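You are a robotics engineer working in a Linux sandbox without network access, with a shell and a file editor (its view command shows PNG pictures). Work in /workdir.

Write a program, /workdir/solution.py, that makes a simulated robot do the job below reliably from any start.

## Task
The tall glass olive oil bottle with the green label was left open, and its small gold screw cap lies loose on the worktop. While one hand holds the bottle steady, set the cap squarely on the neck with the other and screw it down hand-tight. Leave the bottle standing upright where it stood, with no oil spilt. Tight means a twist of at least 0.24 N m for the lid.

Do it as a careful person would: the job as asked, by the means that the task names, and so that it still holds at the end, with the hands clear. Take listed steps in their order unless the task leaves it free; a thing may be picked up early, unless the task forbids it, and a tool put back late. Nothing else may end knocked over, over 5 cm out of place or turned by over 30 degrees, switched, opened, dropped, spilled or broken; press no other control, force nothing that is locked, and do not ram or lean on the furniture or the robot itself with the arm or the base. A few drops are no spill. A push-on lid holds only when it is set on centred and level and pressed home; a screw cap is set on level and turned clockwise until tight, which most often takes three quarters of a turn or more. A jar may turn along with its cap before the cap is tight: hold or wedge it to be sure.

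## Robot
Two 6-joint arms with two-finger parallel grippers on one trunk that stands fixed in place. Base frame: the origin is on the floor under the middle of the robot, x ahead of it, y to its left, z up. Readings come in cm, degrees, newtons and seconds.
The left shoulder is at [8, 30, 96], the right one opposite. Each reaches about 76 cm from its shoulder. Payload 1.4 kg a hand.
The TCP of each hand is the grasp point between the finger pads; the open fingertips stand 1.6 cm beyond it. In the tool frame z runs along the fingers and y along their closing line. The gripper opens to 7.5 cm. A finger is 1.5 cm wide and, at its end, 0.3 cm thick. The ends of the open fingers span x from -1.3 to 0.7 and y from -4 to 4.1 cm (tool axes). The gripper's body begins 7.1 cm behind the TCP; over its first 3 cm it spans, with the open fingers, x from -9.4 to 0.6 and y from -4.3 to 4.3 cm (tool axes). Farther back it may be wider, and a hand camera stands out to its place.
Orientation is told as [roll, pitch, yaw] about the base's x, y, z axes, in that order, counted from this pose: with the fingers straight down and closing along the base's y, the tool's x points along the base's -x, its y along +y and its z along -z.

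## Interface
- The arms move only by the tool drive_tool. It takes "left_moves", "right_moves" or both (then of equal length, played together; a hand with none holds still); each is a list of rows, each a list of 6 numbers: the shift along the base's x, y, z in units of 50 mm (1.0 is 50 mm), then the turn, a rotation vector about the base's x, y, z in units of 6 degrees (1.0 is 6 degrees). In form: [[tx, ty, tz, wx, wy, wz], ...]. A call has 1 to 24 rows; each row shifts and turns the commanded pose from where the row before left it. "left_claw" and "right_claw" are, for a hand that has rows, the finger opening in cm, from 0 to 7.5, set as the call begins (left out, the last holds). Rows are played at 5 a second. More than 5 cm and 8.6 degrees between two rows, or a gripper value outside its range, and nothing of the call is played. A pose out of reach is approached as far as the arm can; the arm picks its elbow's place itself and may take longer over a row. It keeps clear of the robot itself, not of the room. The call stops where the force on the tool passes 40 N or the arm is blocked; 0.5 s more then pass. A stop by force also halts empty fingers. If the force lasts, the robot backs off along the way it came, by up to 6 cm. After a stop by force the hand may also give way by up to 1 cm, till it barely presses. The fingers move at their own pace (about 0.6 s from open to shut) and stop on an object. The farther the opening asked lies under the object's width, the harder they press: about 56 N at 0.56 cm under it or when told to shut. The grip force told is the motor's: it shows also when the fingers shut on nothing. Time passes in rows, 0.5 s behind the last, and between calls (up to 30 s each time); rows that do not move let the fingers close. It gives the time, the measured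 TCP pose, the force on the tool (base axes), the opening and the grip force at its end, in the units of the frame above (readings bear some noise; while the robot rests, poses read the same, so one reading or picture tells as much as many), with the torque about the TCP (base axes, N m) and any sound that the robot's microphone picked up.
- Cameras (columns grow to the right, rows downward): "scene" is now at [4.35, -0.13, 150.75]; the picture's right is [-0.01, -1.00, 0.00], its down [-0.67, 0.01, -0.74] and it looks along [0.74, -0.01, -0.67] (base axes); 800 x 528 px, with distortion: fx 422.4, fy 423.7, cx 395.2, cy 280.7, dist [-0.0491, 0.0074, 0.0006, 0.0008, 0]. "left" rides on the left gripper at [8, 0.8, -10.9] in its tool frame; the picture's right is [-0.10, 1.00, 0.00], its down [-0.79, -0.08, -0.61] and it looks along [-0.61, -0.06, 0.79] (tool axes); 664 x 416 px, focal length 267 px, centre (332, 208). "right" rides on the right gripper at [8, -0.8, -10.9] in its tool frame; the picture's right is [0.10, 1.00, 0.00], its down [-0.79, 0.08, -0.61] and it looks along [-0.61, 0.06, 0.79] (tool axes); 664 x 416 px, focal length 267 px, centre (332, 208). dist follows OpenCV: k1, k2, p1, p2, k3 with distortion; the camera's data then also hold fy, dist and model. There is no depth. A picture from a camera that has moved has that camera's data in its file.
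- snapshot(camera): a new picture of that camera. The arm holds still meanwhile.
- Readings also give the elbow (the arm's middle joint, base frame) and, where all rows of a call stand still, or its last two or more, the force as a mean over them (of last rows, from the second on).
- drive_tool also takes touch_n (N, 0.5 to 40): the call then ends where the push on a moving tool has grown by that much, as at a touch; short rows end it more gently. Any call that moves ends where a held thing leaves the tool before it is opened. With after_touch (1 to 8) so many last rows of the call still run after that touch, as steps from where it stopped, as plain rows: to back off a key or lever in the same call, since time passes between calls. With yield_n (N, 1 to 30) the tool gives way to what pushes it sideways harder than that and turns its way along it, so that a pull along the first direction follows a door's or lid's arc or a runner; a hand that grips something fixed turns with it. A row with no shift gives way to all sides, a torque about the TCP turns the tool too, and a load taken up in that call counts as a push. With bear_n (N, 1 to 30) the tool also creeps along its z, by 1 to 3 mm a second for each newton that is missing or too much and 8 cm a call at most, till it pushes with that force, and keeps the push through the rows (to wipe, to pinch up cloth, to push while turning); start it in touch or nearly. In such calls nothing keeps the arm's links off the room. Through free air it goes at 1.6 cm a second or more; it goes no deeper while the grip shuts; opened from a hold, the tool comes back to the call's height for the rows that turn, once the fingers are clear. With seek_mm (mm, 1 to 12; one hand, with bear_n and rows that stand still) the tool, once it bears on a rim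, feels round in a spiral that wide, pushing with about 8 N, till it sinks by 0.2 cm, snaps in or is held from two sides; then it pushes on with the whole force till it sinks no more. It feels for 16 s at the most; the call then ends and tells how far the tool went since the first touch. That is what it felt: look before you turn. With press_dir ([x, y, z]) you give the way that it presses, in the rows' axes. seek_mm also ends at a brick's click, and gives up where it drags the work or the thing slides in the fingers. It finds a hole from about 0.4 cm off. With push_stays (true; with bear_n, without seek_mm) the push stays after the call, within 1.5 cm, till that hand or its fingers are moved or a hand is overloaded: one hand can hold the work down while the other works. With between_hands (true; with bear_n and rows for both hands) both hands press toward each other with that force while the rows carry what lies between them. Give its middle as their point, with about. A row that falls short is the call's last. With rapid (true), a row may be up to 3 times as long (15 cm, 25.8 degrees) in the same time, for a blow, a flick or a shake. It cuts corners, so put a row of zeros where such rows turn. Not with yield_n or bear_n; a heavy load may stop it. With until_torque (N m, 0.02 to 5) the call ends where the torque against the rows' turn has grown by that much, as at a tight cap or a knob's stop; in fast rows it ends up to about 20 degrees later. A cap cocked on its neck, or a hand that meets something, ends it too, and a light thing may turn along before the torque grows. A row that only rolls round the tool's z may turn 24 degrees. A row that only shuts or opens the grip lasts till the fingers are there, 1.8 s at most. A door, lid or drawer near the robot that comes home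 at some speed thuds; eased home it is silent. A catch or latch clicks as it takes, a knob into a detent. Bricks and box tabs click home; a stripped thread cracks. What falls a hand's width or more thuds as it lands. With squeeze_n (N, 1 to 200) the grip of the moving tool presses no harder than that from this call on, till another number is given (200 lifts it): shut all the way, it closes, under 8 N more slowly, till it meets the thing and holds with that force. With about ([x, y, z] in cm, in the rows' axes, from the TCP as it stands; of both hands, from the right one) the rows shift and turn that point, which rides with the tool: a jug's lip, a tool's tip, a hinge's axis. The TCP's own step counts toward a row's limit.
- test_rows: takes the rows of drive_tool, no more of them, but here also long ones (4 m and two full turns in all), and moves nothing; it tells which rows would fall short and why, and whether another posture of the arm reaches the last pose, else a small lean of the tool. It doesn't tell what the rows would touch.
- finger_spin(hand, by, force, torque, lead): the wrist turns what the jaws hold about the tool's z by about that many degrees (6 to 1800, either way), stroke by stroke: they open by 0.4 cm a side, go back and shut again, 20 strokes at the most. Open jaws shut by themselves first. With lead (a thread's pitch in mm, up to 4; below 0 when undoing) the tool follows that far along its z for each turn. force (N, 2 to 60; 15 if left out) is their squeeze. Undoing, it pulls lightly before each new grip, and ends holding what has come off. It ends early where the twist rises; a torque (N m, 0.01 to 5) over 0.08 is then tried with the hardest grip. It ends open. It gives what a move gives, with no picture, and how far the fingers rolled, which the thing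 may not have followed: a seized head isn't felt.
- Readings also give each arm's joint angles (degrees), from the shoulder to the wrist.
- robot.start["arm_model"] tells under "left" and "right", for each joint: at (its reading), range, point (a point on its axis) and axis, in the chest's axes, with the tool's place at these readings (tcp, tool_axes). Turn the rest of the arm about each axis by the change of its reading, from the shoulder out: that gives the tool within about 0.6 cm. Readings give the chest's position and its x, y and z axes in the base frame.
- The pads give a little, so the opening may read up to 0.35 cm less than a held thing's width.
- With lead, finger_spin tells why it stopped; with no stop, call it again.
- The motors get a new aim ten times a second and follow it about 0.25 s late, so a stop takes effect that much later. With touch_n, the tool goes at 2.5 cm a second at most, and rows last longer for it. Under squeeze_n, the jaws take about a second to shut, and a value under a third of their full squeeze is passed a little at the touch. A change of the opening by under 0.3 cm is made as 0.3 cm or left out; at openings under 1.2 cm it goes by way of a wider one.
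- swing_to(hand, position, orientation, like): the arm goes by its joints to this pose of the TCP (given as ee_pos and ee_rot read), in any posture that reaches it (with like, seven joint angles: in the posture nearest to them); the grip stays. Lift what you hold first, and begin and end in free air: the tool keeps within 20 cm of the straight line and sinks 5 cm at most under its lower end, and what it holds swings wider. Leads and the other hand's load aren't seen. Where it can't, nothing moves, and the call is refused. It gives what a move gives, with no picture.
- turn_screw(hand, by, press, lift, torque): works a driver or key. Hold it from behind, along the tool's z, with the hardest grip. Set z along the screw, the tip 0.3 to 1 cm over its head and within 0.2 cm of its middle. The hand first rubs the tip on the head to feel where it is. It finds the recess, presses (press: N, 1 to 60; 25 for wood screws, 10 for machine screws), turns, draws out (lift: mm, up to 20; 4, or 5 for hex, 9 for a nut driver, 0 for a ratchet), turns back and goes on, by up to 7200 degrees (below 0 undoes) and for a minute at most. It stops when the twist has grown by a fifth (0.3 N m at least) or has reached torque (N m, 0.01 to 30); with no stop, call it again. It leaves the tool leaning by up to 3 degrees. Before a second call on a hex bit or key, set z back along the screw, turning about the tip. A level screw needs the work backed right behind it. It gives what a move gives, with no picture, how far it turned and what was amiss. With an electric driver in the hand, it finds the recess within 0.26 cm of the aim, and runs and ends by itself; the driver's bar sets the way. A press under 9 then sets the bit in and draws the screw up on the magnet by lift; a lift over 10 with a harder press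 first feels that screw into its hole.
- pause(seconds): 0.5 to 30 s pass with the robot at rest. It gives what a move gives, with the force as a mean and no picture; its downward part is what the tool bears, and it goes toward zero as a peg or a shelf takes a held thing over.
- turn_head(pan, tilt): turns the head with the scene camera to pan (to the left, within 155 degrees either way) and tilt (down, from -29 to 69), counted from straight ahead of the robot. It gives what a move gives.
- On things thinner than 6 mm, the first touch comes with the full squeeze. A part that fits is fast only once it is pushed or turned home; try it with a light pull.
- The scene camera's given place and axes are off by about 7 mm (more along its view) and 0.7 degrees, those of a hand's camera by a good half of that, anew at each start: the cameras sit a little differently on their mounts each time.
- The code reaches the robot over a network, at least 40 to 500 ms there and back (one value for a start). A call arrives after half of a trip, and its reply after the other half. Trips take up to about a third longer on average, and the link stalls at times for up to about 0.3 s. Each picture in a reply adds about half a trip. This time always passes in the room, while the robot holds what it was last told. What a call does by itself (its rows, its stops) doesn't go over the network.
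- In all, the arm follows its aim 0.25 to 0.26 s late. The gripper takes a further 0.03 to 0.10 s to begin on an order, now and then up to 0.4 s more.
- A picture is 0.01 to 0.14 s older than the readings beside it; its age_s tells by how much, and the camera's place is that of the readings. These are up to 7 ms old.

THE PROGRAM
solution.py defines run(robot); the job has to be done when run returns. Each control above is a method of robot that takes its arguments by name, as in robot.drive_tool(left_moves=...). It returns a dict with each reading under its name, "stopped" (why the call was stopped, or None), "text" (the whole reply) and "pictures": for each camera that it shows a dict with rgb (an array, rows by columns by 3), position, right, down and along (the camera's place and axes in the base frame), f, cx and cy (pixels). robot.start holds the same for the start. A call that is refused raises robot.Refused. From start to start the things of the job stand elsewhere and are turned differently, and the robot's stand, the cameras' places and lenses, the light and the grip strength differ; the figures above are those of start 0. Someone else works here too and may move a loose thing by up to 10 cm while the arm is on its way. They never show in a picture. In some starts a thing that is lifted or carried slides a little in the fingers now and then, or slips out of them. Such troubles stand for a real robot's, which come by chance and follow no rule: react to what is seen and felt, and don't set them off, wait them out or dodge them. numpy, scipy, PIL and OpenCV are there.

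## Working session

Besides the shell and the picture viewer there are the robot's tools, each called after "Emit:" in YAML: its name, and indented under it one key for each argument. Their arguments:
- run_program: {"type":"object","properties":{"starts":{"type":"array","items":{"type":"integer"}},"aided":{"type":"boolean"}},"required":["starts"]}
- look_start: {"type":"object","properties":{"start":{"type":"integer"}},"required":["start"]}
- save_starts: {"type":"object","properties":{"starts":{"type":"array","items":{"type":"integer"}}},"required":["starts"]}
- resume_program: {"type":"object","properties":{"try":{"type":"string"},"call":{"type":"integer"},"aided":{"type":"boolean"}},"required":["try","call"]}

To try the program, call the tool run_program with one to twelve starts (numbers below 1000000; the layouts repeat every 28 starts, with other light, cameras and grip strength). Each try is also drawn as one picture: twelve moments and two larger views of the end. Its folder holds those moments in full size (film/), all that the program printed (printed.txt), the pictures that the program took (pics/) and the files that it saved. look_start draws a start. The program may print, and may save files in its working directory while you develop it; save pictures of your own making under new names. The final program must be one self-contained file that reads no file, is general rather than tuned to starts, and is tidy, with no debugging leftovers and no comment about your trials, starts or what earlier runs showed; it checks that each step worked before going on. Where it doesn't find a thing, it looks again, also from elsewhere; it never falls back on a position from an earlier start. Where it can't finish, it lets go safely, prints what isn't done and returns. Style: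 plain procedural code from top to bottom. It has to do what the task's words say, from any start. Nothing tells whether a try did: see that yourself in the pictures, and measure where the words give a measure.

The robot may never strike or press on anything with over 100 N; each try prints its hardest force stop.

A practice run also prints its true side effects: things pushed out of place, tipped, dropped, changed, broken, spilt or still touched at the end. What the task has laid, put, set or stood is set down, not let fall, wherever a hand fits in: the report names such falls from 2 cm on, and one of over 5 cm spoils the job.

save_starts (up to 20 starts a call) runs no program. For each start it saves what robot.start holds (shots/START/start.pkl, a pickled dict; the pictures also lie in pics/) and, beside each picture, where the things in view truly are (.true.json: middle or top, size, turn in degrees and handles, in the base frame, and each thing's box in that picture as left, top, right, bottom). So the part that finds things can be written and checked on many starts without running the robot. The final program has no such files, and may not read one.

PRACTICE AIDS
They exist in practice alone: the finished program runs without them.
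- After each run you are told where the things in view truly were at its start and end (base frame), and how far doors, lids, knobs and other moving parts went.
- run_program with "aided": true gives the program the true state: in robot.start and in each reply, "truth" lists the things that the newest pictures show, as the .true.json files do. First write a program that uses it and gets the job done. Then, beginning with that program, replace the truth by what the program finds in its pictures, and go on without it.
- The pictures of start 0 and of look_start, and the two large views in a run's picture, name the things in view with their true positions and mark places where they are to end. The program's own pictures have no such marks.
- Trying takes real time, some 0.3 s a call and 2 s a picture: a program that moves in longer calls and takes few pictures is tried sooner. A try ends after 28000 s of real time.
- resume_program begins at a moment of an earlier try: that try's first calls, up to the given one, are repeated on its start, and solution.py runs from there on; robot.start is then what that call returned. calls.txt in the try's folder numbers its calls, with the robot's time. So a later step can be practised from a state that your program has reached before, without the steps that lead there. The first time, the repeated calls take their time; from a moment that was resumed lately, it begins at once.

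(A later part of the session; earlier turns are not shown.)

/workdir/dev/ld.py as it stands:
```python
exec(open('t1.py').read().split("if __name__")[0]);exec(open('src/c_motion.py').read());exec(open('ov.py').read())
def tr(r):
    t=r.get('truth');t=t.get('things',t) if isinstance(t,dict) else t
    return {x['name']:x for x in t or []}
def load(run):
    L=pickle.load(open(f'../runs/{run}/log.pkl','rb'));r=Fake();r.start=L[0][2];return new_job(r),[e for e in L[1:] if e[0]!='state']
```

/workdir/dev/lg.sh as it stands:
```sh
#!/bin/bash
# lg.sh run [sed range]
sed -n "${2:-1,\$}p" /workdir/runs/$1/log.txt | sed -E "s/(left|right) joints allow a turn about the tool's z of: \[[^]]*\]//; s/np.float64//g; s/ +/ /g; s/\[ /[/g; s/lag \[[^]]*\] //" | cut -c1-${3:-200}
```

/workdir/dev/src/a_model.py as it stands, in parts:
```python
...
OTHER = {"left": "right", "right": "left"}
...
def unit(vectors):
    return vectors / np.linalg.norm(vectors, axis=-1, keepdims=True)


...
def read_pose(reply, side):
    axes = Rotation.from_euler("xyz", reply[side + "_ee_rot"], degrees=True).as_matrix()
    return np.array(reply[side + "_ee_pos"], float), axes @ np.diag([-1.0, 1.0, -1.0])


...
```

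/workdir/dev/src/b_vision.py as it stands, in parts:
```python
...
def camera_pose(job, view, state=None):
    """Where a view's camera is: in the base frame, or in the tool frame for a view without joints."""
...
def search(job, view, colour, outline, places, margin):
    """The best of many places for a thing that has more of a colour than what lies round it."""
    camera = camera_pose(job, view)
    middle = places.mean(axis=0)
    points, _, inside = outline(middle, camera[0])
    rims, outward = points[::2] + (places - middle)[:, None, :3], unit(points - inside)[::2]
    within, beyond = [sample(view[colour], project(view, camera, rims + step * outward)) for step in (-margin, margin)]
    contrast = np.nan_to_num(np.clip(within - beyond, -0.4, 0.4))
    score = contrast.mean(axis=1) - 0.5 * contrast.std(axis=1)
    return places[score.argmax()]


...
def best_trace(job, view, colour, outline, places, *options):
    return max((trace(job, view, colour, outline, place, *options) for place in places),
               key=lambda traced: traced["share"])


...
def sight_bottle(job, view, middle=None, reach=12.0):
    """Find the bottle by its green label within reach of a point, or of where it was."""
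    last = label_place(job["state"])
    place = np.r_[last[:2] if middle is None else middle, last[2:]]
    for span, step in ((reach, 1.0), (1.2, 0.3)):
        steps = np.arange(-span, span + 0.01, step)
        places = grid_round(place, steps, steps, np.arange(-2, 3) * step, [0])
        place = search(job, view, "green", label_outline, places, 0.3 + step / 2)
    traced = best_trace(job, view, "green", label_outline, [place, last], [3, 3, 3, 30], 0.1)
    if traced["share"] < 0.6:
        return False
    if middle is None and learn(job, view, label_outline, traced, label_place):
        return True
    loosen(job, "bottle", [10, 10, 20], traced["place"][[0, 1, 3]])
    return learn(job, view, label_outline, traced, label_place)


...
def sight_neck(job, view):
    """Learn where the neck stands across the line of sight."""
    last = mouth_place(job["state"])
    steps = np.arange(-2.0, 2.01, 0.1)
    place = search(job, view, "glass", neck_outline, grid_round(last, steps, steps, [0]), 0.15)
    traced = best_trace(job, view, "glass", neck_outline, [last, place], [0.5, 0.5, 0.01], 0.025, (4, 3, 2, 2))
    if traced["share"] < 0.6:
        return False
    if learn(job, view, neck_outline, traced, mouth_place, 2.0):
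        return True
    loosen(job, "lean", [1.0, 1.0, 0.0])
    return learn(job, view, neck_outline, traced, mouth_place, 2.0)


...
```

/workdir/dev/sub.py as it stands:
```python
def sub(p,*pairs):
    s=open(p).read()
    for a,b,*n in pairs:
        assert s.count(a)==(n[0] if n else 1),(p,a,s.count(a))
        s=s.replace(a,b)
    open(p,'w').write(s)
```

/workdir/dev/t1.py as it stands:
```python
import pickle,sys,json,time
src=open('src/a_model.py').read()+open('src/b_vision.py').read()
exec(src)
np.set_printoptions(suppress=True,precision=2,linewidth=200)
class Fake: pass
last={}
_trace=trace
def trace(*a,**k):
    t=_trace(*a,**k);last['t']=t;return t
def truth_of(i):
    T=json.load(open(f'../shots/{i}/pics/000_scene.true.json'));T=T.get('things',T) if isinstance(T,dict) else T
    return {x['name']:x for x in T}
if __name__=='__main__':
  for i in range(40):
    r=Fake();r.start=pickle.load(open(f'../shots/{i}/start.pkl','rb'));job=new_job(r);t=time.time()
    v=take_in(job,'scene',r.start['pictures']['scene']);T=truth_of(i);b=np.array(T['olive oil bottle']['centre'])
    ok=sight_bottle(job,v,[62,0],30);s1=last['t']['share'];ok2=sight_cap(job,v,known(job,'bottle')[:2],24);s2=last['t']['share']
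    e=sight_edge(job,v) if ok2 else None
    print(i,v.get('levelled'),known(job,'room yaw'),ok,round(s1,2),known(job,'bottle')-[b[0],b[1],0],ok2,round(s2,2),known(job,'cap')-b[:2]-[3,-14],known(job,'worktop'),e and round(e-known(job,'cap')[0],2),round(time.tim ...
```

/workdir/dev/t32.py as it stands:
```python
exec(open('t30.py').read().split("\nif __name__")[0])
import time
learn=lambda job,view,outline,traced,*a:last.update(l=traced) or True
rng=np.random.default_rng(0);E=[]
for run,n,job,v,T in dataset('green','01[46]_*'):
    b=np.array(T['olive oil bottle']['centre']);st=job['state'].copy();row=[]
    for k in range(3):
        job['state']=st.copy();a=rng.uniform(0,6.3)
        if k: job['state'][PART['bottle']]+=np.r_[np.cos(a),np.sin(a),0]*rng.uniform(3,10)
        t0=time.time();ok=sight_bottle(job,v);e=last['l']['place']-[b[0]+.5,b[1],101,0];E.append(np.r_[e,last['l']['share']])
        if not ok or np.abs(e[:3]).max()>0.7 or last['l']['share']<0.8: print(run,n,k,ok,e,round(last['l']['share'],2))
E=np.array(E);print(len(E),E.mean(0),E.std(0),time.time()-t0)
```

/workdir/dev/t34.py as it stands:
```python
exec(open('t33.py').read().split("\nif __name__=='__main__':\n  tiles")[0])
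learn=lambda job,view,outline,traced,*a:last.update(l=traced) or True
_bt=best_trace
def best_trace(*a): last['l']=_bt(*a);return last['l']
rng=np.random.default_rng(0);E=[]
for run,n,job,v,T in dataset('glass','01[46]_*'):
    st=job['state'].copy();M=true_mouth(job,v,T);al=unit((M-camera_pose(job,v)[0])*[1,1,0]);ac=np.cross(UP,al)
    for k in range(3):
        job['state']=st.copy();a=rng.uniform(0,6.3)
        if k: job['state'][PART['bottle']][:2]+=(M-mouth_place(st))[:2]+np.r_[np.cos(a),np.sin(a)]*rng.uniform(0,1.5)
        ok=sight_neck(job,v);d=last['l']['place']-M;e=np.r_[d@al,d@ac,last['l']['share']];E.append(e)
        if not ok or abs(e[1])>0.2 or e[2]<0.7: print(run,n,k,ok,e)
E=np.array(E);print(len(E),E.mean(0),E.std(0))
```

```bash
cd /workdir/dev; python3 - <<'E'
from sub import sub
sub('src/b_vision.py',('''points[::2] + (places - middle)[:, None, :3], unit(points - inside)[::2]''','''points + (places - middle)[:, None, :3], unit(points - inside)'''))
E
python3 t34.py; python3 t32.py; python3 t1.py | awk '{print}' | cut -c1-110 | grep -c "True 0.0.*True 0.0"; cat t19.py | head -30
```

```text
016_start103 #62 0 True [ 0.05 -0.04  0.68]
016_start103 #62 1 True [ 0.06 -0.04  0.68]
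016_start103 #62 2 True [-0.28  0.01  0.64]
016_start103 #71 1 True [-0.18 -0.    0.61]
016_start103 #71 2 True [-0.08 -0.02  0.68]
016_start103 #121 1 True [-0.51 -0.05  0.68]
016_start103 #121 2 True [-0.49 -0.05  0.68]
016_start104 #50 0 True [-0.2  -0.    0.68]
016_start104 #50 1 True [-0.2  -0.01  0.64]
016_start104 #50 2 True [-0.2  -0.01  0.64]
016_start104 #54 0 True [-0.29 -0.    0.68]
016_start104 #54 1 False [-0.12  0.01  0.54]
016_start104 #54 2 True [0.09 0.03 0.64]
174 [-0.17 -0.02  0.88] [0.22 0.04 0.11]
016_start104 #8 1 True [1.81 1.62 0.18 6.13] 0.82
016_start111 #10 2 True [ 1.5   1.8  -0.03  3.67] 0.75
213 [ 0.03  0.05  0.06 -0.18  0.96] [0.26 0.26 0.16 1.02 0.05] 0.07257699966430664
40
exec(open('t17.py').read().split("if __name__")[0])
import os
tiles=[]
for run in ('006_start1','006_start17','007_start1','007_start2','008_start16','008_start17','010_start2','010_start17','010_start16'):
    try: job,vs=views(run)
    except Exception as e: print(run,'skip',e);continue
    for k,(v,st,T,rep) in enumerate(vs):
        if len(st)!=len(job['state']) or 'lid' not in T or T['lid']['centre'][2]>92.3: continue
        job['state']=st;job['reply']=rep;pr=cap_place(st)
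        if np.linalg.norm(camera_pose(job,v)[0]-pr)>30: continue
        out=f"{run} {k} "
        for close in (0,9):
            if close: v['gold']=cv2.morphologyEx(v['gold'],cv2.MORPH_CLOSE,np.ones((close,close),np.uint8))
            place=pr
            for span,step in ((12,0.5),(0.6,0.15)):
                steps=np.arange(-span,span+0.01,step);places=grid_round(place,steps,steps,np.arange(-2,3)*step)
                places=places[np.linalg.norm(places[:,:2]-known(job,'bottle')[:2],axis=1)>4.5]
                place=search(job,v,'gold',cap_outline,places,0.25+step/2)
            t=trace(job,v,'gold',cap_outline,place,[1,1,1],0.1,(4,3,2,2));out+=f" | {t['share']:.2f} {t['place']-pr}"
            tiles.append(overlay(job,v,'gold',cap_outline,t,feat=True))
        t=trace(job,v,'gold',cap_outline,pr,[1,1,1],0.1);out+=f" | prior {t['share']:.2f} {t['place']-pr}"
        print(out)
sheet(tiles[-32:],'/tmp/m.png')
```

```bash
cd /workdir/dev; python3 - <<'E'
from sub import sub
sub('src/b_vision.py',('''    traced = best_trace(job, view, "green", label_outline, [place, last], [3, 3, 3, 30], 0.1)
''','''    nearer = np.r_[2 * unit(camera_pose(job, view)[0] - place[:3]), 0]
    traced = best_trace(job, view, "green", label_outline, [last, place, place + nearer], [3, 3, 3, 30], 0.1)
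'''),('''[0.5, 0.5, 0.01], 0.025, (4, 3, 2, 2))
    if traced["share"] < 0.6:''','''[0.5, 0.5, 0.01], 0.025, (4, 3, 2, 2))
    if traced["share"] < 0.55:'''))
E
python3 t32.py
cat > dist.py <<'E'
"scan runs for disturbances: things that moved while no hand was near, cap moving in the fingers"
exec(open('ld.py').read())
import glob,os
for d in sorted(sum([glob.glob('../runs/'+p) for p in sys.argv[1:]],[])):
    if not os.path.exists(d+'/log.pkl'): continue
    L=[e for e in pickle.load(open(d+'/log.pkl','rb')) if e[0]!='state'];prev={};out=[];rel=None;rep=L[0][2]
    for i,(k,kw,r) in enumerate(L):
        T=tr(r)
        if 'left_ee_pos' in r: rep=r
        for n,x in T.items():
            c=np.array(x.get('centre',x.get('top',[0,0,0])),float)
            near=min(np.linalg.norm(np.array(rep[s+'_ee_pos'])-c) for s in OTHER)
            if n in prev and np.linalg.norm(c-prev[n])>1.0 and (n!='lid' or near>2): out.append(f'#{i} {n} moved {prev[n]}->{c} near {near:.1f}')
            prev[n]=c
        s=[s for s in OTHER if 2.7<rep[s+'_grip_width']<3.5]
        if s and 'lid' in T and 'left_ee_pos' in r:
            p,R=read_pose(r,s[0]);e=R.T@(T['lid']['centre']-p)
            if rel is not None and np.linalg.norm(e-rel)>0.7: out.append(f'#{i} slid {e-rel}')
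            rel=e
        elif not s: rel=None
    print(os.path.basename(d),out[:4])
E
python3 dist.py '*' 2>&1 | grep -v '\[\]' | cut -c1-260
```

```text
213 [ 0.01  0.04  0.06 -0.23  0.96] [0.21 0.21 0.16 0.89 0.05] 0.0901334285736084
Traceback (most recent call last):
  File "/workdir/dev/dist.py", line 6, in <module>
KeyError: 0
```

```bash
cd /workdir/dev; python3 dist.py '01[0-9]_*' '00[6-9]_*' 2>&1 | grep -v '\[\]' | cut -c1-260; ls ../runs | wc -l; ls ../runs | sed 's/.*start//' | sort -n | uniq | tr '\n' ' '; cat ../runs/016_start100/printed.txt; head -5 ../runs/016_start100/calls.txt
```

```text
007_start1 ['#23 slid [-0.75  0.3  -0.04]', '#49 slid [ 0.56 -0.48  0.05]', '#55 slid [ 0.47 -0.58 -0.22]', '#64 slid [0.36 0.61 0.21]']
007_start17 ['#15 lid moved [ 65.1 -13.9  92. ]->[ 62.9 -14.4  96.9] near 2.4', '#17 lid moved [ 62.9 -14.4  96.9]->[ 53.9 -20.3  96.4] near 3.0', '#17 slid [0.71 0.3  0.08]', '#21 lid moved [ 54.  -20.4  96.6]->[ 61.2 -29.2 109.5] near 2.6']
007_start2 ['#25 lid moved [60. -4. 92.]->[58.9 -4.1 92. ] near 3.3', '#27 lid moved [58.9 -4.1 92. ]->[ 48.6 -10.9  90. ] near 4.4']
008_start17 ['#25 lid moved [ 64.4 -14.6  92. ]->[ 63.4 -15.2  92. ] near 3.7', '#43 lid moved [ 62.9 -15.3  92. ]->[ 62.  -15.8  92. ] near 4.2']
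010_start17 ['#18 lid moved [ 64.9 -14.   92.8]->[ 58.9 -13.1  92.4] near 2.9', '#32 lid moved [ 59.1 -13.1  92. ]->[ 59.1 -13.1  93.9] near 3.0', '#33 lid moved [ 59.1 -13.1  93.9]->[ 59.1 -13.1 121.2] near 3.1', '#34 lid moved [ 59.1 -13.1 121.2]->[ 63.9  -7
013_start0 ['#35 lid moved [64.3 -2.8 92. ]->[64.2 -2.8 93.5] near 2.4', '#36 lid moved [64.2 -2.8 93.5]->[ 64.2  -2.8 104.6] near 2.4', '#37 lid moved [ 64.2  -2.8 104.6]->[ 63.4  -2.9 121.7] near 2.5', '#38 lid moved [ 63.4  -2.9 121.7]->[ 62.2   5.1 122. ] 
013_start17 ['#22 lid moved [ 64.8 -14.1  92.6]->[ 59.1 -13.   92.8] near 2.5', '#37 lid moved [ 59.4 -12.9  92.1]->[ 59.3 -13.   93.8] near 3.1', '#38 lid moved [ 59.3 -13.   93.8]->[ 59.3 -13.  104.8] near 3.3', '#39 lid moved [ 59.3 -13.  104.8]->[ 59.3 -13
014_start0 ['#33 lid moved [64.4 -3.1 92. ]->[64.3 -3.  93.5] near 2.8', '#34 lid moved [64.3 -3.  93.5]->[ 64.1  -3.  104.6] near 2.7', '#35 lid moved [ 64.1  -3.  104.6]->[ 63.5  -2.7 121.7] near 2.8', '#36 lid moved [ 63.5  -2.7 121.7]->[ 62.2   5.2 121.9] 
014_start17 ['#21 lid moved [ 64.9 -14.1  92.8]->[ 59.1 -13.2  92.7] near 2.8', '#35 lid moved [ 59.2 -13.   92. ]->[ 59.3 -12.9  93.7] near 3.2', '#36 lid moved [ 59.3 -12.9  93.7]->[ 59.3 -13.1 104.8] near 3.2', '#37 lid moved [ 59.3 -13.1 104.8]->[ 59.2 -12
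016_start101 ['#19 lid moved [ 65. -14.  92.]->[ 64.9 -14.   93.3] near 2.4', '#20 lid moved [ 64.9 -14.   93.3]->[ 59.3 -13.6  92.5] near 2.5', '#33 lid moved [ 59.5 -13.5  92. ]->[ 59.5 -13.5  93.7] near 2.9', '#34 lid moved [ 59.5 -13.5  93.7]->[ 59.6 -13.4
016_start103 ['#17 lid moved [ 65. -14.  92.]->[ 65.  -14.   93.3] near 2.3', '#18 lid moved [ 65.  -14.   93.3]->[ 59.  -13.9  92.6] near 2.4', '#31 lid moved [ 59.1 -13.8  92. ]->[ 59.2 -13.8  93.9] near 2.5', '#32 lid moved [ 59.2 -13.8  93.9]->[ 59.2 -13.8
016_start105 ['#19 lid moved [65.   0.9 92. ]->[65.1  0.9 93.4] near 2.1', '#20 lid moved [65.1  0.9 93.4]->[59.3  1.8 92.4] near 2.5', '#59 slid [-0.12 -1.2  -0.25]', '#61 slid [-0.1   0.78  0.03]']
016_start106 ['#19 lid moved [ 65.2 -13.9  92. ]->[ 65.1 -13.9  93.3] near 3.2', '#20 lid moved [ 65.1 -13.9  93.3]->[ 59.5 -13.6  92.6] near 3.1', '#34 lid moved [ 59.6 -13.6  92.1]->[ 59.5 -13.6  93.8] near 4.0', '#35 lid moved [ 59.5 -13.6  93.8]->[ 59.5 -1
016_start107 ['#33 lid moved [59.3 -8.  92. ]->[59.4 -8.  93.4] near 2.4', '#34 lid moved [59.4 -8.  93.4]->[ 59.3  -7.9 104.3] near 2.3', '#35 lid moved [ 59.3  -7.9 104.3]->[ 58.2  -6.9 125.8] near 5.6', '#35 slid [-3.59  0.43 -1.15]']
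016_start109 ['#52 slid [ 0.04 -0.2   0.79]']
016_start110 ['#50 lid moved [ 56.9   5.1 122.2]->[ 61.9   9.4 121.8] near 2.0', '#50 slid [ 0.11  0.74 -0.55]', '#52 slid [ 0.05 -0.86  1.45]', '#54 slid [-0.16  0.47 -0.74]']
016_start111 ['#37 lid moved [54.1 -4.4 92. ]->[54.1 -4.3 93.7] near 2.2', '#38 lid moved [54.1 -4.3 93.7]->[ 54.   -4.3 104.8] near 2.1', '#39 lid moved [ 54.   -4.3 104.8]->[ 53.6  -4.3 121.5] near 2.0', '#59 lid moved [ 56.8  10.2 121.2]->[ 56.9  10.1 120.1
42
0 1 2 9 11 16 17 100 101 102 103 104 105 106 107 108 109 110 111 Done: the cap was turned by 270 degrees, up to a twist of 0.53 N m.
1 0.2 s snapshot
2 4.0 s drive_tool
3 7.0 s drive_tool
4 10.7 s drive_tool
5 10.8 s snapshot
```

```bash
cd /workdir; dev/lg.sh 016_start107 '' 190 | grep -E "^#3[2-8] "; dev/lg.sh 016_start110 '' 190 | grep -E "^#(49|5[0-5]) "; sed -n 30,40p runs/016_start107/calls.txt
```

```text
#32 t80.5 l n6 p [59.38 -8.09 92.31] a [-25.4 3. 0.1] F [-4. 3. 1.] T [-0.03 -0.01 0.01] w 3.2 {'left_claw': 0.0, 'squeeze_n': 25} oli[62.0, 5.0, 105.4] y-90 t0 lid[59.3, -8.0, 92.0] y-87 t1
#33 t82.8 l n8 p [59.42 -8.13 93.79] a [-25.4 3.5 0.2] F [-1. -0. -3.] T [-0.07 -0.03 -0.03] w 3.2 oli[62.0, 5.0, 105.4] y-90 t0 lid[59.4, -8.0, 93.4] y-87 t1
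#34 t85.5 l n10 p [59.35 -8.06 104.91] a [-25.4 3.5 0.2] F [0. -0. -3.] T [-0.12 -0.04 0.01] w 3.16 oli[62.0, 5.0, 105.4] y-90 t0 lid[59.3, -7.9, 104.3] y-86 t4
#35 t88.7 l n12 p [58.94 -7.62 122.85] a [-25.8 0.3 -0.2] F [6. -5. 4.] T [0. 0.19 0.03] w 3.16 oli[62.0, 5.0, 105.4] y-90 t0 lid[58.2, -6.9, 125.8] y-86 t4
#36 t91.3 l n9 p [57.46 0.48 119.95] a [-23.8 5.2 0.3] F [-3. 2. -5.] T [-0.02 -0.08 0.08] w 3.16 oli[62.0, 5.0, 105.4] y-90 t0 lid[57.3, 0.7, 117.6] y-84 t7
#37 look left True oli[62.0, 5.0, 105.4] y-90 t0 lid[57.4, 0.7, 118.5] y-84 t6
#38 t96.5 r n20 p [47.91 5.16 99.03] a [-0.4 -0.1 0.4] F [-1. -4. 2.] T [0. 0.01 0.04] w 7.49 oli[62.0, 5.0, 105.4] y-90 t0 lid[57.4, 0.7, 119.8] y-84 t5
#49 look left True oli[62.0, 10.0, 105.4] y-90 t0 lid[56.9, 5.1, 122.2] y-74 t0
#50 t131.0 l n14 p [62.46 9.7 122.01] a [7.1 3.2 0. ] F [-2. 1. -1.] T [0.01 0. -0.05] w 3.13 oli[62.0, 10.0, 105.4] y-90 t0 lid[61.9, 9.4, 121.8] y-48 t0
#51 look left True oli[62.0, 10.0, 105.4] y-90 t0 lid[61.9, 9.4, 121.8] y-48 t0
#52 t137.2 l n23 p [62.39 10.12 121.78] a [-46.6 3.3 -0.1] F [-6. -0. -4.] T [0.02 0.02 0.05] w 3.13 oli[62.0, 10.0, 105.4] y-90 t0 lid[62.0, 10.2, 121.5] y-101 t0
#53 look left True oli[62.0, 10.0, 105.4] y-90 t0 lid[62.0, 10.2, 121.5] y-101 t0
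#54 t141.7 l n15 p [62.29 10.08 121.64] a [-19.5 3.2 -0.1] F [9. -3. 5.] T [0.06 0.11 0.03] w 3.13 oli[62.0, 10.0, 105.4] y-90 t0 lid[61.8, 10.1, 121.4] y-74 t0
#55 look left True oli[62.0, 10.0, 105.4] y-90 t0 lid[61.8, 10.1, 121.4] y-74 t0
30 73.9 s drive_tool
31 76.4 s drive_tool
32 80.5 s drive_tool
33 82.8 s drive_tool
34 85.5 s drive_tool
35 88.7 s drive_tool
36 91.3 s drive_tool
37 91.4 s snapshot
38 96.5 s drive_tool
39 96.6 s snapshot
40 99.2 s drive_tool
```

```bash
cd /workdir; sed -n '/^#33 /,/^#56 /p' runs/016_start107/log.txt | sed -E "s/(left|right) joints allow a turn about the tool's z of: \[[^]]*\]//; s/ +/ /g" | grep -E "^#|warm|learn" | cut -c1-230; cd dev; python3 - <<'E'
exec(open('ld.py').read())
job,L=load('016_start107')
for i in range(32,39):
    k,kw,r=L[i]
    if k=='drive_tool': print(i+1,r['left_joint angles'],r['left_ee_pos'],r['left_ee_rot'],np.round(np.array(kw.get('left_moves',[[0]*6]))[:,2]*5,1))
print(L[34][2]['text'][:900])
E
```

```text
#33 t82.8 l n8 p [59.42 -8.13 93.79] a [-25.4 3.5 0.2] lag [-0.14 -1.3 -0.32 0.37 -0.17 -0.18] F [-1. -0. -3.] T [-0.07 -0.03 -0.03] w 3.2 oli[62.0, 5.0, 105.4] y-90 t0 lid[59.4, -8.0, 93.4] y-87 t1
#34 t85.5 l n10 p [ 59.35 -8.06 104.91] a [-25.4 3.5 0.2] lag [-0.11 -0.83 -0.82 0.35 -0.15 -0.27] F [ 0. -0. -3.] T [-0.12 -0.04 0.01] w 3.16 oli[62.0, 5.0, 105.4] y-90 t0 lid[59.3, -7.9, 104.3] y-86 t4
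#35 t88.7 l n12 p [ 58.94 -7.62 122.85] a [-25.8 0.3 -0.2] lag [-0.06 -1.3 2.75 -2.01 -0.05 -0.26] F [ 6. -5. 4.] T [0. 0.19 0.03] w 3.16 oli[62.0, 5.0, 105.4] y-90 t0 lid[58.2, -6.9, 125.8] y-86 t4
#36 t91.3 l n9 p [ 57.46 0.48 119.95] a [-23.8 5.2 0.3] lag [-0.32 -1.18 -3.02 1.36 -0.53 0.03] F [-3. 2. -5.] T [-0.02 -0.08 0.08] w 3.16 oli[62.0, 5.0, 105.4] y-90 t0 lid[57.3, 0.7, 117.6] y-84 t7
#37 look left True oli[62.0, 5.0, 105.4] y-90 t0 lid[57.4, 0.7, 118.5] y-84 t6
 trace warm 0.92 [ 0.6 0.01 -0.07 2.71]
 trace warm 0.92 [ 0.6 0.01 -0.06 2.69]
 learn True -> [0.55 0. 0. 2.71]
#38 t96.5 r n20 p [47.91 5.16 99.03] a [-0.4 -0.1 0.4] lag [ 0.22 0.86 -0.65 -0.45 0.41 -0.51] F [-1. -4. 2.] T [0. 0.01 0.04] w 7.49 oli[62.0, 5.0, 105.4] y-90 t0 lid[57.4, 0.7, 119.8] y-84 t5
#39 look right True oli[62.0, 5.0, 105.4] y-90 t0 lid[57.4, 0.7, 119.8] y-84 t5
 learn True -> [ 62.38 5.02 100.92 -0.34]
#40 t99.2 r n8 p [53.81 5.09 98.94] a [-0.2 -0. -0.3] lag [-0.27 0.8 -0.75 0.58 -0.24 0.13] F [-3. -4. 1.] T [-0.01 -0.03 -0.06] w 7.49 oli[62.0, 5.0, 105.4] y-90 t0 lid[57.4, 0.7, 119.9] y-84 t5
#41 look right True oli[62.0, 5.0, 105.4] y-90 t0 lid[57.4, 0.7, 119.9] y-84 t5
 learn True -> [ 62.37 5.03 100.93 -0.26]
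#42 t102.2 r n9 p [56.45 5.15 94.17] a [-0.3 -0. 0.2] lag [-0.2 0.8 -0.2 -0.93 -0.29 0.12] F [-2. -2. 2.] T [-0.09 0.05 -0.06] w 7.49 oli[62.0, 5.0, 105.4] y-90 t0 lid[57.4, 0.7, 120.0] y-84 t5
#43 t104.7 r n9 p [56.42 5.05 94.01] a [-0.7 0.1 0.3] lag [ 0.16 0.68 -0.2 0.98 0.15 0.17] F [-0. -2. 1.] T [ 0.04 -0.03 0.03] w 7.49 
#44 t107.6 r n11 p [61.86 5.11 94.17] a [-0.7 -0. 0.1] lag [-0.36 0.75 -0.12 -0. -0.83 -0.33] F [-4. -3. 1.] T [ 0.04 -0.08 -0.07] w 7.49 oli[62.0, 5.0, 105.4] y-90 t0 lid[57.4, 0.7, 120.1] y-84 t4
#45 t110.1 r n9 p [61.98 4.99 93.92] a [-0.3 0.5 -0.2] lag [-0.19 0.74 -0.1 0.35 -0.39 0.27] F [-2. -2. 1.] T [ 0. -0.04 0.01] w 7.49 
#46 t112.4 r n6 p [61.98 4.99 93.9 ] a [-0.3 0.6 -0.2] lag [-0.19 0.74 -0.08 0.23 -0.38 0.22] F [-5. -3. 1.] T [-0.03 -0.02 0.03] w 6.16 {'right_claw': 0.0, 'squeeze_n': 45} oli[62.0, 5.0, 105.4] y-90 t0 lid[57.4, 0.7, 120.2] y-84
#47 look left True oli[62.0, 5.0, 105.4] y-90 t0 lid[57.4, 0.7, 120.2] y-84 t4
 trace warm 0.92 [ 0.6 0.01 -0.07 2.82]
 trace warm 0.92 [ 0.57 0.01 -0.04 2.33]
 learn True -> [ 0.56 0. -0.02 2.82]
#48 t116.3 l n13 p [ 62.28 5.14 124.03] a [-1.7 2. -0.1] lag [-0.25 -1.89 7.11 -3.67 0.07 0.71] F [ 4. -3. 5.] T [ 0.01 0.02 -0.04] w 3.16 oli[62.0, 5.0, 105.4] y-90 t0 lid[62.1, 5.4, 123.5] y-62 t2
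#49 look left True oli[62.0, 5.0, 105.4] y-90 t0 lid[62.1, 5.4, 123.4] y-62 t2
 learn True -> [ 62.3 4.84 119.74]
#50 t121.5 l n20 p [ 62.22 4.7 122.02] a [-46. 3. -0.] lag [-0.32 1.88 -3.6 2.27 -0.37 -0.33] F [-7. 1. -5.] T [-0.04 0.01 0.02] w 3.16 oli[62.0, 5.0, 105.4] y-90 t0 lid[62.0, 5.0, 121.4] y-104 t3
#51 look left True oli[62.0, 5.0, 105.4] y-90 t0 lid[62.0, 5.0, 121.4] y-104 t3
 learn True -> [ 62.22 4.83 119.74]
#52 t125.3 l n13 p [ 62.33 4.72 122.25] a [-24.1 3.1 0.1] lag [ 0.23 -0.87 0.43 0.1 0.55 0.33] F [ 5. -2. 1.] T [-0.01 -0.01 -0.03] w 3.12 oli[62.0, 5.0, 105.4] y-90 t0 lid[62.1, 4.9, 121.7] y-79 t3
#53 look left True oli[62.0, 5.0, 105.4] y-90 t0 lid[62.1, 4.9, 121.7] y-79 t3
 learn True -> [ 62.21 4.82 119.74]
 trace warm 0.92 [ 0.6 0.02 -0.25 1.91]
 trace warm 0.92 [ 0.52 0.01 -0.19 2.61]
 learn True -> [ 0.54 0.01 -0.13 1.91]
#54 t128.4 l n9 p [ 62.18 4.79 121.98] a [-23.7 3.9 0. ] lag [ 0.09 -0.71 0.41 0.05 0.26 0.34] F [ 5. -2. 2.] T [ 0.03 0.01 -0.03] w 3.12 oli[62.0, 5.0, 105.4] y-90 t0 lid[62.0, 5.0, 121.4] y-79 t3
#55 t130.9 l n9 p [ 62.29 4.73 122.29] a [-23.7 3.1 -0.1] lag [-0.25 -0.79 1.32 -0.84 -0.46 0.25] F [ 2. -1. 2.] T [0.05 0.03 0.01] w 3.12 oli[62.0, 5.0, 105.4] y-90 t0 lid[62.0, 4.9, 121.7] y-79 t2
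#56 t133.4 l n9 p [ 62.41 4.74 121.6 ] a [-24.1 3.4 0. ] lag [-0.11 -0.57 0.26 0.03 -0.08 -0.16] F [ 5. -2. 3.] T [0.01 0.09 0.04] w 3.12 oli[62.0, 5.0, 105.4] y-90 t0 lid[62.2, 4.9, 121.0] y-79 t3
33 [37.7, 51.2, 0.0, 84.3, -37.8, 102.6, -2.4] [61.18, -7.84, 91.78] [28.7, -81.5, -53.9] [0.7 1.2 0.5 0.4 0.4 0.3 0.1 0. ]
34 [37.7, 41.0, 0.0, 75.4, -18.7, 102.6, -2.4] [61.13, -7.76, 102.91] [28.7, -81.4, -53.9] [-0.2  1.   1.5  1.9  2.   1.9  1.5  1.   0.3  0. ]
35 [37.5, 48.1, 0.0, 23.7, 22.8, 102.1, -2.7] [60.79, -7.37, 120.81] [39.9, -84.3, -65.4] [-0.   1.   1.6  2.   2.3  0.8  2.3  2.   1.5  2.8  0.3  0. ]
36 [31.1, 25.6, 0.0, 63.7, 10.2, 97.6, -2.6] [59.14, 0.76, 117.89] [22.2, -79.9, -45.8] [-0.9 -0.  -0.1 -0.1 -0.1 -0.  -0.  -0.   0. ]
38 [31.1, 25.5, 0.0, 63.1, 10.2, 97.6, -2.6] [59.16, 0.75, 118.43] [23.2, -80.5, -46.8] [0]
time: 88.7
left_ee_pos: [60.79, -7.37, 120.81]
left_ee_rot: [39.9, -84.3, -65.4]
left_ft_force: [6.4, -5.2, 4.3]
left_wrist_torque: [0.0, 0.19, 0.03]
left_grip_width: 3.16
left_finger_force: 21.4
left_joint angles: [37.5, 48.1, 0.0, 23.7, 22.8, 102.1, -2.7]
left_elbow: [23.21, 16.79, 113.6]
right_ee_pos: [35.97, -27.97, 105.23]
right_ee_rot: [0.6, -28.8, 9.1]
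right_ft_force: [-0.1, 0.2, -1.3]
right_wrist_torque: [0.0, -0.02, 0.02]
right_grip_width: 7.49
right_finger_force: 0.1
right_joint angles: [2.7, -8.9, 0.0, 98.2, 62.1, 86.3, -5.7]
right_elbow: [3.91, -30.11, 122.09]
left joints allow a turn about the tool's z of: [110.0, -120.0]
chest position: [-0.01, -0.0, 95.99]
chest axes: [[1.0, 0.0, 0.0001], [0.0, 1.0, 0.0], [-0.0001, 0.0, 1.0]]
head pan, tilt: [-14.9, 46.4]
```

```bash
cd /workdir; dev/lg.sh 016_start101 '' 200 | sed -n '/^#63 /,$p' | grep -E "^#|twist_cap" | sed -E 's/F \[[^]]*\] //; s/\{[^}]*\}//; s/ t[0-9]+\.[0-9] r//' | awk '/twist_cap/{printf " tw%s",$2;next}{printf "\n%s",$0}' | cut -c1-170 | head -64
```

```text
#63 n9 p [62.55 0.16 121.01] a [31.1 3.4 -0.1] T [-0.07 0.04 0.02] w 3.14 oli[62.0, 0.1, 105.4] y-89 t0 lid[62.3, 0.1, 121.0] y-74 t0
#64 n9 p [62.51 0.29 121.37] a [31.5 2.6 0. ] T [-0.04 0.06 -0.02] w 3.14 oli[62.0, 0.1, 105.4] y-89 t0 lid[62.2, 0.3, 121.3] y-73 t1
#65 n9 p [62.59 0.29 120.82] a [31.9 2.2 -0. ] T [0. 0.07 -0.06] w 3.14 oli[62.0, 0.1, 105.4] y-89 t0 lid[62.3, 0.3, 120.8] y-73 t2
#66 n12 p [62.57 0.28 120.71] a [39.9 1.6 -0.6] T [-0.03 0.16 -0.02] w 3.14 oli[62.0, 0.1, 105.4] y-89 t0 lid[62.3, 0.3, 120.9] y-65 t2
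#67 n18 p [62.74 0.28 120.74] a [23.8 1.9 -0.1] T [-0.1 0.04 0.08] w 3.14 oli[62.0, 0.1, 105.4] y-89 t0 lid[62.5, 0.3, 120.8] y-81 t2
#68 n17 p [62.35 0.14 120.73] a [40.1 1.6 -0.5] T [0.02 -0.05 -0.01] w 3.14 oli[62.0, 0.1, 105.4] y-89 t0 lid[62.1, 0.2, 120.9] y-65 t2
#69 n18 p [62.56 0.21 120.75] a [23.8 1.8 0.2] T [-0.03 0.01 0.06] w 3.14 oli[62.0, 0.1, 105.4] y-89 t0 lid[62.3, 0.2, 120.8] y-81 t2
#70 n17 p [62.47 0.01 120.79] a [39.7 2.1 -0.4] T [0. 0.08 -0.02] w 3.14 oli[62.0, 0.1, 105.4] y-89 t0 lid[62.2, 0.0, 120.8] y-65 t2
#71 n18 p [62.96 0.32 120.74] a [23.9 2. -0.3] T [-0.03 -0.1 0.01] w 3.14 oli[62.0, 0.1, 105.4] y-89 t0 lid[62.7, 0.3, 120.8] y-81 t2
#72 n17 p [62.28 -0.01 120.89] a [40.1 1.2 -0.9] T [0. -0.01 0. ] w 3.14 oli[62.0, 0.1, 105.4] y-89 t0 lid[62.0, 0.0, 120.9] y-64 t3
#73 n18 p [62.48 0.1 119.98] a [23.9 3.6 -0.3] T [0. 0.01 0.06] w 3.14 oli[62.0, 0.1, 105.4] y-89 t0 lid[62.2, 0.1, 120.0] y-81 t0
#74 n17 p [62.57 0.16 119.44] a [39.1 3.1 -0. ] T [0.03 0.12 -0.35] w 3.14 oli[62.0, 0.1, 105.4] y-89 t1 lid[62.2, 0.1, 119.5] y-72 t1
#75 look right True oli[62.0, 0.1, 105.4] y-89 t1 lid[62.2, 0.1, 119.5] y-72 t0
#76 n3 p [62.51 0.11 119.41] a [39.8 3.2 -0.2] T [0.01 0.09 -0.04] w 5.02  oli[62.0, 0.1, 105.4] y-89 t1 lid[62.2, 0.0, 119.5] y-72 t1
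#77 n11 p [62.58 0.05 119.72] a [58.3 3.2 -0.3] T [0.02 -0.08 -0.06] w 5.02 oli[62.0, 0.1, 105.4] y-89 t0 lid[62.2, 0.1, 119.5] y-72 t0 tw-0.06
#78 n6 p [62.5 0.1 119.71] a [58.8 3.4 -0.3] T [-0.05 0.07 -0.05] w 3.14  oli[62.1, 0.0, 105.4] y-89 t1 lid[62.2, 0.0, 119.5] y-73 t1
#79 n12 p [62.42 0.18 119.77] a [39.1 3.3 -0.5] T [-0.09 0.03 0.08] w 3.14 oli[62.1, 0.1, 105.4] y-89 t1 lid[62.2, 0.1, 119.5] y-92 t1 tw0.08
#80 n12 p [62.44 0.03 119.64] a [18.6 3.6 -0.5] T [-0.03 -0.19 0.04] w 3.14 oli[62.0, 0.1, 105.4] y-89 t1 lid[62.2, 0.1, 119.4] y-112 t1 tw0.04
#81 n12 p [62.46 0.03 119.59] a [-1.6 3.5 -0.6] T [-0.04 -0.05 0.04] w 3.14 oli[62.0, 0.1, 105.4] y-89 t0 lid[62.1, 0.1, 119.4] y-132 t0 tw0.04
#82 n3 p [62.5 0.09 119.63] a [-1.6 3.5 -0.2] T [-0.01 -0.08 0.02] w 5.06  
#83 n19 p [62.56 0.14 119.72] a [58.4 3.3 -0.3] T [0.07 -0.03 -0.07] w 5.06  tw-0.07
#84 n6 p [62.54 0.16 119.64] a [58.6 3.4 -0.4] T [0.06 -0.07 -0.09] w 3.14  oli[62.1, 0.1, 105.4] y-89 t1 lid[62.2, 0.0, 119.4] y-132 t1
#85 n12 p [62.49 0.21 119.68] a [38.7 3.1 -0.4] T [-0.13 0.02 0.11] w 3.14 oli[62.1, 0.1, 105.4] y-89 t1 lid[62.2, 0.1, 119.4] y-152 t1 tw0.11
#86 n12 p [62.53 0.07 119.59] a [18.6 3.4 -0.5] T [0.02 -0.22 0.08] w 3.14 oli[62.1, 0.1, 105.4] y-88 t1 lid[62.2, 0.1, 119.4] y-172 t1 tw0.08
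#87 n12 p [62.49 -0.03 119.51] a [-1.6 3.4 -0.6] T [-0.03 -0.06 0.05] w 3.14 oli[62.0, 0.0, 105.4] y-88 t0 lid[62.1, 0.0, 119.3] y168 t0 tw0.05
#88 n3 p [62.52 0. 119.54] a [-1.6 3.4 -0.6] T [-0.04 -0.03 0.02] w 5.06  
#89 n19 p [62.5 0.11 119.65] a [58.5 3.2 -0.4] T [0.03 -0.02 -0.05] w 5.06 oli[62.0, 0.1, 105.4] y-88 t0 lid[62.0, 0.1, 119.3] y168 t0 tw-0.05
#90 n6 p [62.44 0.16 119.76] a [58.9 3.3 -0.5] T [-0.01 -0.02 -0.01] w 3.14  oli[62.0, 0.1, 105.4] y-88 t0 lid[62.1, 0.0, 119.3] y168 t0
#91 n12 p [62.4 0.17 119.82] a [38.9 2.8 -0.6] T [-0.07 -0.14 0.07] w 3.14 oli[62.0, 0.1, 105.4] y-88 t0 lid[62.1, 0.1, 119.3] y148 t0 tw0.07
#92 n12 p [62.5 0.1 119.68] a [18.5 3.4 -0.6] T [-0.06 -0.17 0.02] w 3.14 oli[62.0, 0.1, 105.4] y-88 t0 lid[62.2, 0.1, 119.3] y128 t1 tw0.02
#93 n12 p [62.53 0.01 119.66] a [-1.6 3.2 -0.5] T [-0.05 -0.04 0.05] w 3.14 oli[62.0, 0.1, 105.4] y-88 t0 lid[62.1, 0.1, 119.3] y108 t0 tw0.05
#94 n3 p [62.54 0.04 119.67] a [-1.6 3.2 -0.2] T [-0.05 -0.03 0.02] w 5.06  
#95 n19 p [62.54 0.04 119.75] a [58.1 3. -0.3] T [0.07 -0.02 -0.04] w 5.06  tw-0.04
#96 n6 p [62.48 0.15 119.71] a [58.8 3.4 -0.4] T [0.03 -0.08 -0.09] w 3.14  
#97 n12 p [62.43 0.16 119.79] a [38.8 3. -0.5] T [-0.09 0.03 0.07] w 3.14 oli[62.1, 0.1, 105.4] y-88 t1 lid[62.2, 0.1, 119.3] y88 t0 tw0.07
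#98 n12 p [62.47 0.07 119.67] a [18.8 3.4 -0.6] T [-0.1 -0.03 0.01] w 3.14 oli[62.1, 0.1, 105.4] y-88 t1 lid[62.2, 0.1, 119.2] y68 t1 tw0.01
#99 n12 p [62.5 -0.01 119.61] a [-1.5 3.6 -0.7] T [-0.03 -0.06 0.05] w 3.14 oli[62.0, 0.0, 105.4] y-88 t0 lid[62.1, 0.0, 119.2] y48 t0 tw0.05
#100 n3 p [62.5 0.02 119.66] a [-1.5 3.6 -0.3] T [-0.05 -0.1 0.02] w 5.06  
#101 n19 p [62.65 0.07 119.81] a [58.4 3.2 -0.3] T [0.05 0. -0.03] w 5.06 oli[62.0, 0.1, 105.4] y-88 t0 lid[62.1, 0.1, 119.2] y48 t0 tw-0.03
#102 n6 p [62.58 0.12 119.76] a [58.7 3.2 -0.4] T [0. 0.05 -0.01] w 3.14  oli[62.1, 0.0, 105.4] y-88 t1 lid[62.2, 0.0, 119.2] y48 t1
#103 n12 p [62.45 0.24 119.77] a [39.3 2.6 -0.4] T [-0.04 -0.14 0.14] w 3.14 oli[62.0, 0.1, 105.4] y-88 t0 lid[62.2, 0.1, 119.2] y31 t1 tw0.14
#104 n12 p [62.59 0.2 119.66] a [19.5 3.1 -0.2] T [0.03 -0.11 0.39] w 3.07 oli[61.9, 0.1, 105.4] y-88 t0 lid[61.9, 0.1, 119.2] y25 t0 tw0.39
#105 n10 p [62.75 0.15 119.67] a [10.4 3.4 -0.4] T [-0.01 -0.1 0.4 ] w 3.07 oli[61.9, 0.0, 105.4] y-88 t0 lid[61.8, 0.1, 119.2] y23 t0 tw0.4
#106 n10 p [62.86 0.01 119.68] a [1.4 2.9 0. ] T [0.02 -0.11 0.32] w 3.01 oli[61.8, 0.0, 105.4] y-88 t1 lid[61.6, 0.0, 119.2] y23 t1 tw0.32
#107 n3 p [62.66 0.05 119.63] a [0.7 3. 0. ] T [0.02 -0.09 0.08] w 5.02  oli[61.8, 0.0, 105.4] y-88 t1 lid[61.6, 0.0, 119.2] y24 t1
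#108 n19 p [62.51 0.06 119.71] a [58.3 3.1 -0.3] T [0.03 0. -0.07] w 5.02  tw-0.07
#109 n6 p [62.39 0.18 119.71] a [59. 3.5 -0.1] T [-0.03 0.19 -0.06] w 3.1  oli[61.9, -0.1, 105.4] y-88 t0 lid[61.9, -0.1, 119.2] y24 t0
#110 n9 p [62.44 0.39 119.75] a [50.8 2.7 -0.8] T [-0.11 -0.11 0.24] w 3.07 oli[61.9, 0.0, 105.4] y-88 t0 lid[61.9, -0.1, 119.2] y23 t0 tw0.24
#111 n10 p [62.49 0.45 119.78] a [41.7 2.3 -0.6] T [-0.11 0.05 0.4 ] w 3.07 oli[61.9, 0.0, 105.4] y-88 t0 lid[61.8, 0.0, 119.2] y22 t0 tw0.4
#112 n10 p [62.61 0.37 119.76] a [32.4 2.4 -0.6] T [-0.04 -0.13 0.37] w 3.04 oli[61.8, -0.1, 105.4] y-88 t1 lid[61.6, -0.1, 119.2] y22 t1 tw0.37
#113 n10 p [62.54 0.21 119.74] a [23.4 3. -0.5] T [0.01 -0.18 0.32] w 2.98 oli[61.6, -0.1, 105.5] y-88 t1 lid[61.3, -0.2, 119.2] y22 t1 tw0.32
#114 n10 p [62.7 0.22 119.72] a [14.6 3.1 -0.3] T [-0.01 -0.1 0.41] w 2.98 oli[61.5, -0.1, 105.5] y-88 t2 lid[61.1, -0.1, 119.2] y22 t2 tw0.41
#115 n10 p [62.88 0.03 119.72] a [5.5 3.1 -0.2] T [-0.06 -0.1 0.39] w 2.94 oli[61.5, -0.1, 105.5] y-88 t2 lid[61.0, -0.1, 119.2] y22 t2 tw0.39
#116 n9 p [62.95 -0.12 119.75] a [-0.9 3.3 -0.1] T [0. -0.06 0.31] w 2.91 oli[61.4, -0.1, 105.5] y-88 t2 lid[60.9, -0.1, 119.2] y22 t2 tw0.31
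#117 n3 p [62.82 0.23 119.21] a [-1. 3.6 -0.5] T [-0.07 0. 0.07] w 5.02  
#118 n19 p [62.46 0.24 119.7 ] a [58.7 3.2 -0.4] T [0.03 0. -0.02] w 5.02  tw-0.02
#119 n6 p [62.22 0.38 119.72] a [59.7 3.5 -0.1] T [-0.02 0.11 0.07] w 3.04  oli[61.7, -0.3, 105.5] y-88 t1 lid[61.4, -0.4, 119.2] y21 t1
#120 n10 p [62.37 0.53 119.81] a [50.9 2.7 -1. ] T [-0.11 -0.01 0.35] w 3.01 oli[61.7, -0.2, 105.4] y-88 t1 lid[61.4, -0.4, 119.2] y21 t1 tw0.35
#121 n10 p [62.46 0.55 119.81] a [41.9 2.1 -0.8] T [-0.12 0.02 0.42] w 2.94 oli[61.6, -0.2, 105.5] y-88 t2 lid[61.2, -0.4, 119.2] y21 t2 tw0.42
#122 n3 p [62.57 0.18 119.22] a [40.5 3.5 -0.1] T [-0.03 -0.05 -0.01] w 7.49  oli[61.6, -0.2, 105.5] y-88 t1 lid[61.2, -0.3, 119.2] y22 t1
#123 look right True oli[61.6, -0.2, 105.5] y-88 t1 lid[61.2, -0.3, 119.2] y22 t1
#124 look right True oli[61.6, -0.2, 105.5] y-88 t1 lid[61.2, -0.2, 119.2] y22 t1
#125 n12 p [55.16 -6.31 119.51] a [40.8 4.2 0. ] T [-0.03 0.1 -0.01] w 7.49 oli[61.6, -0.2, 105.5] y-88 t1 lid[61.2, -0.2, 119.2] y22 t1
```

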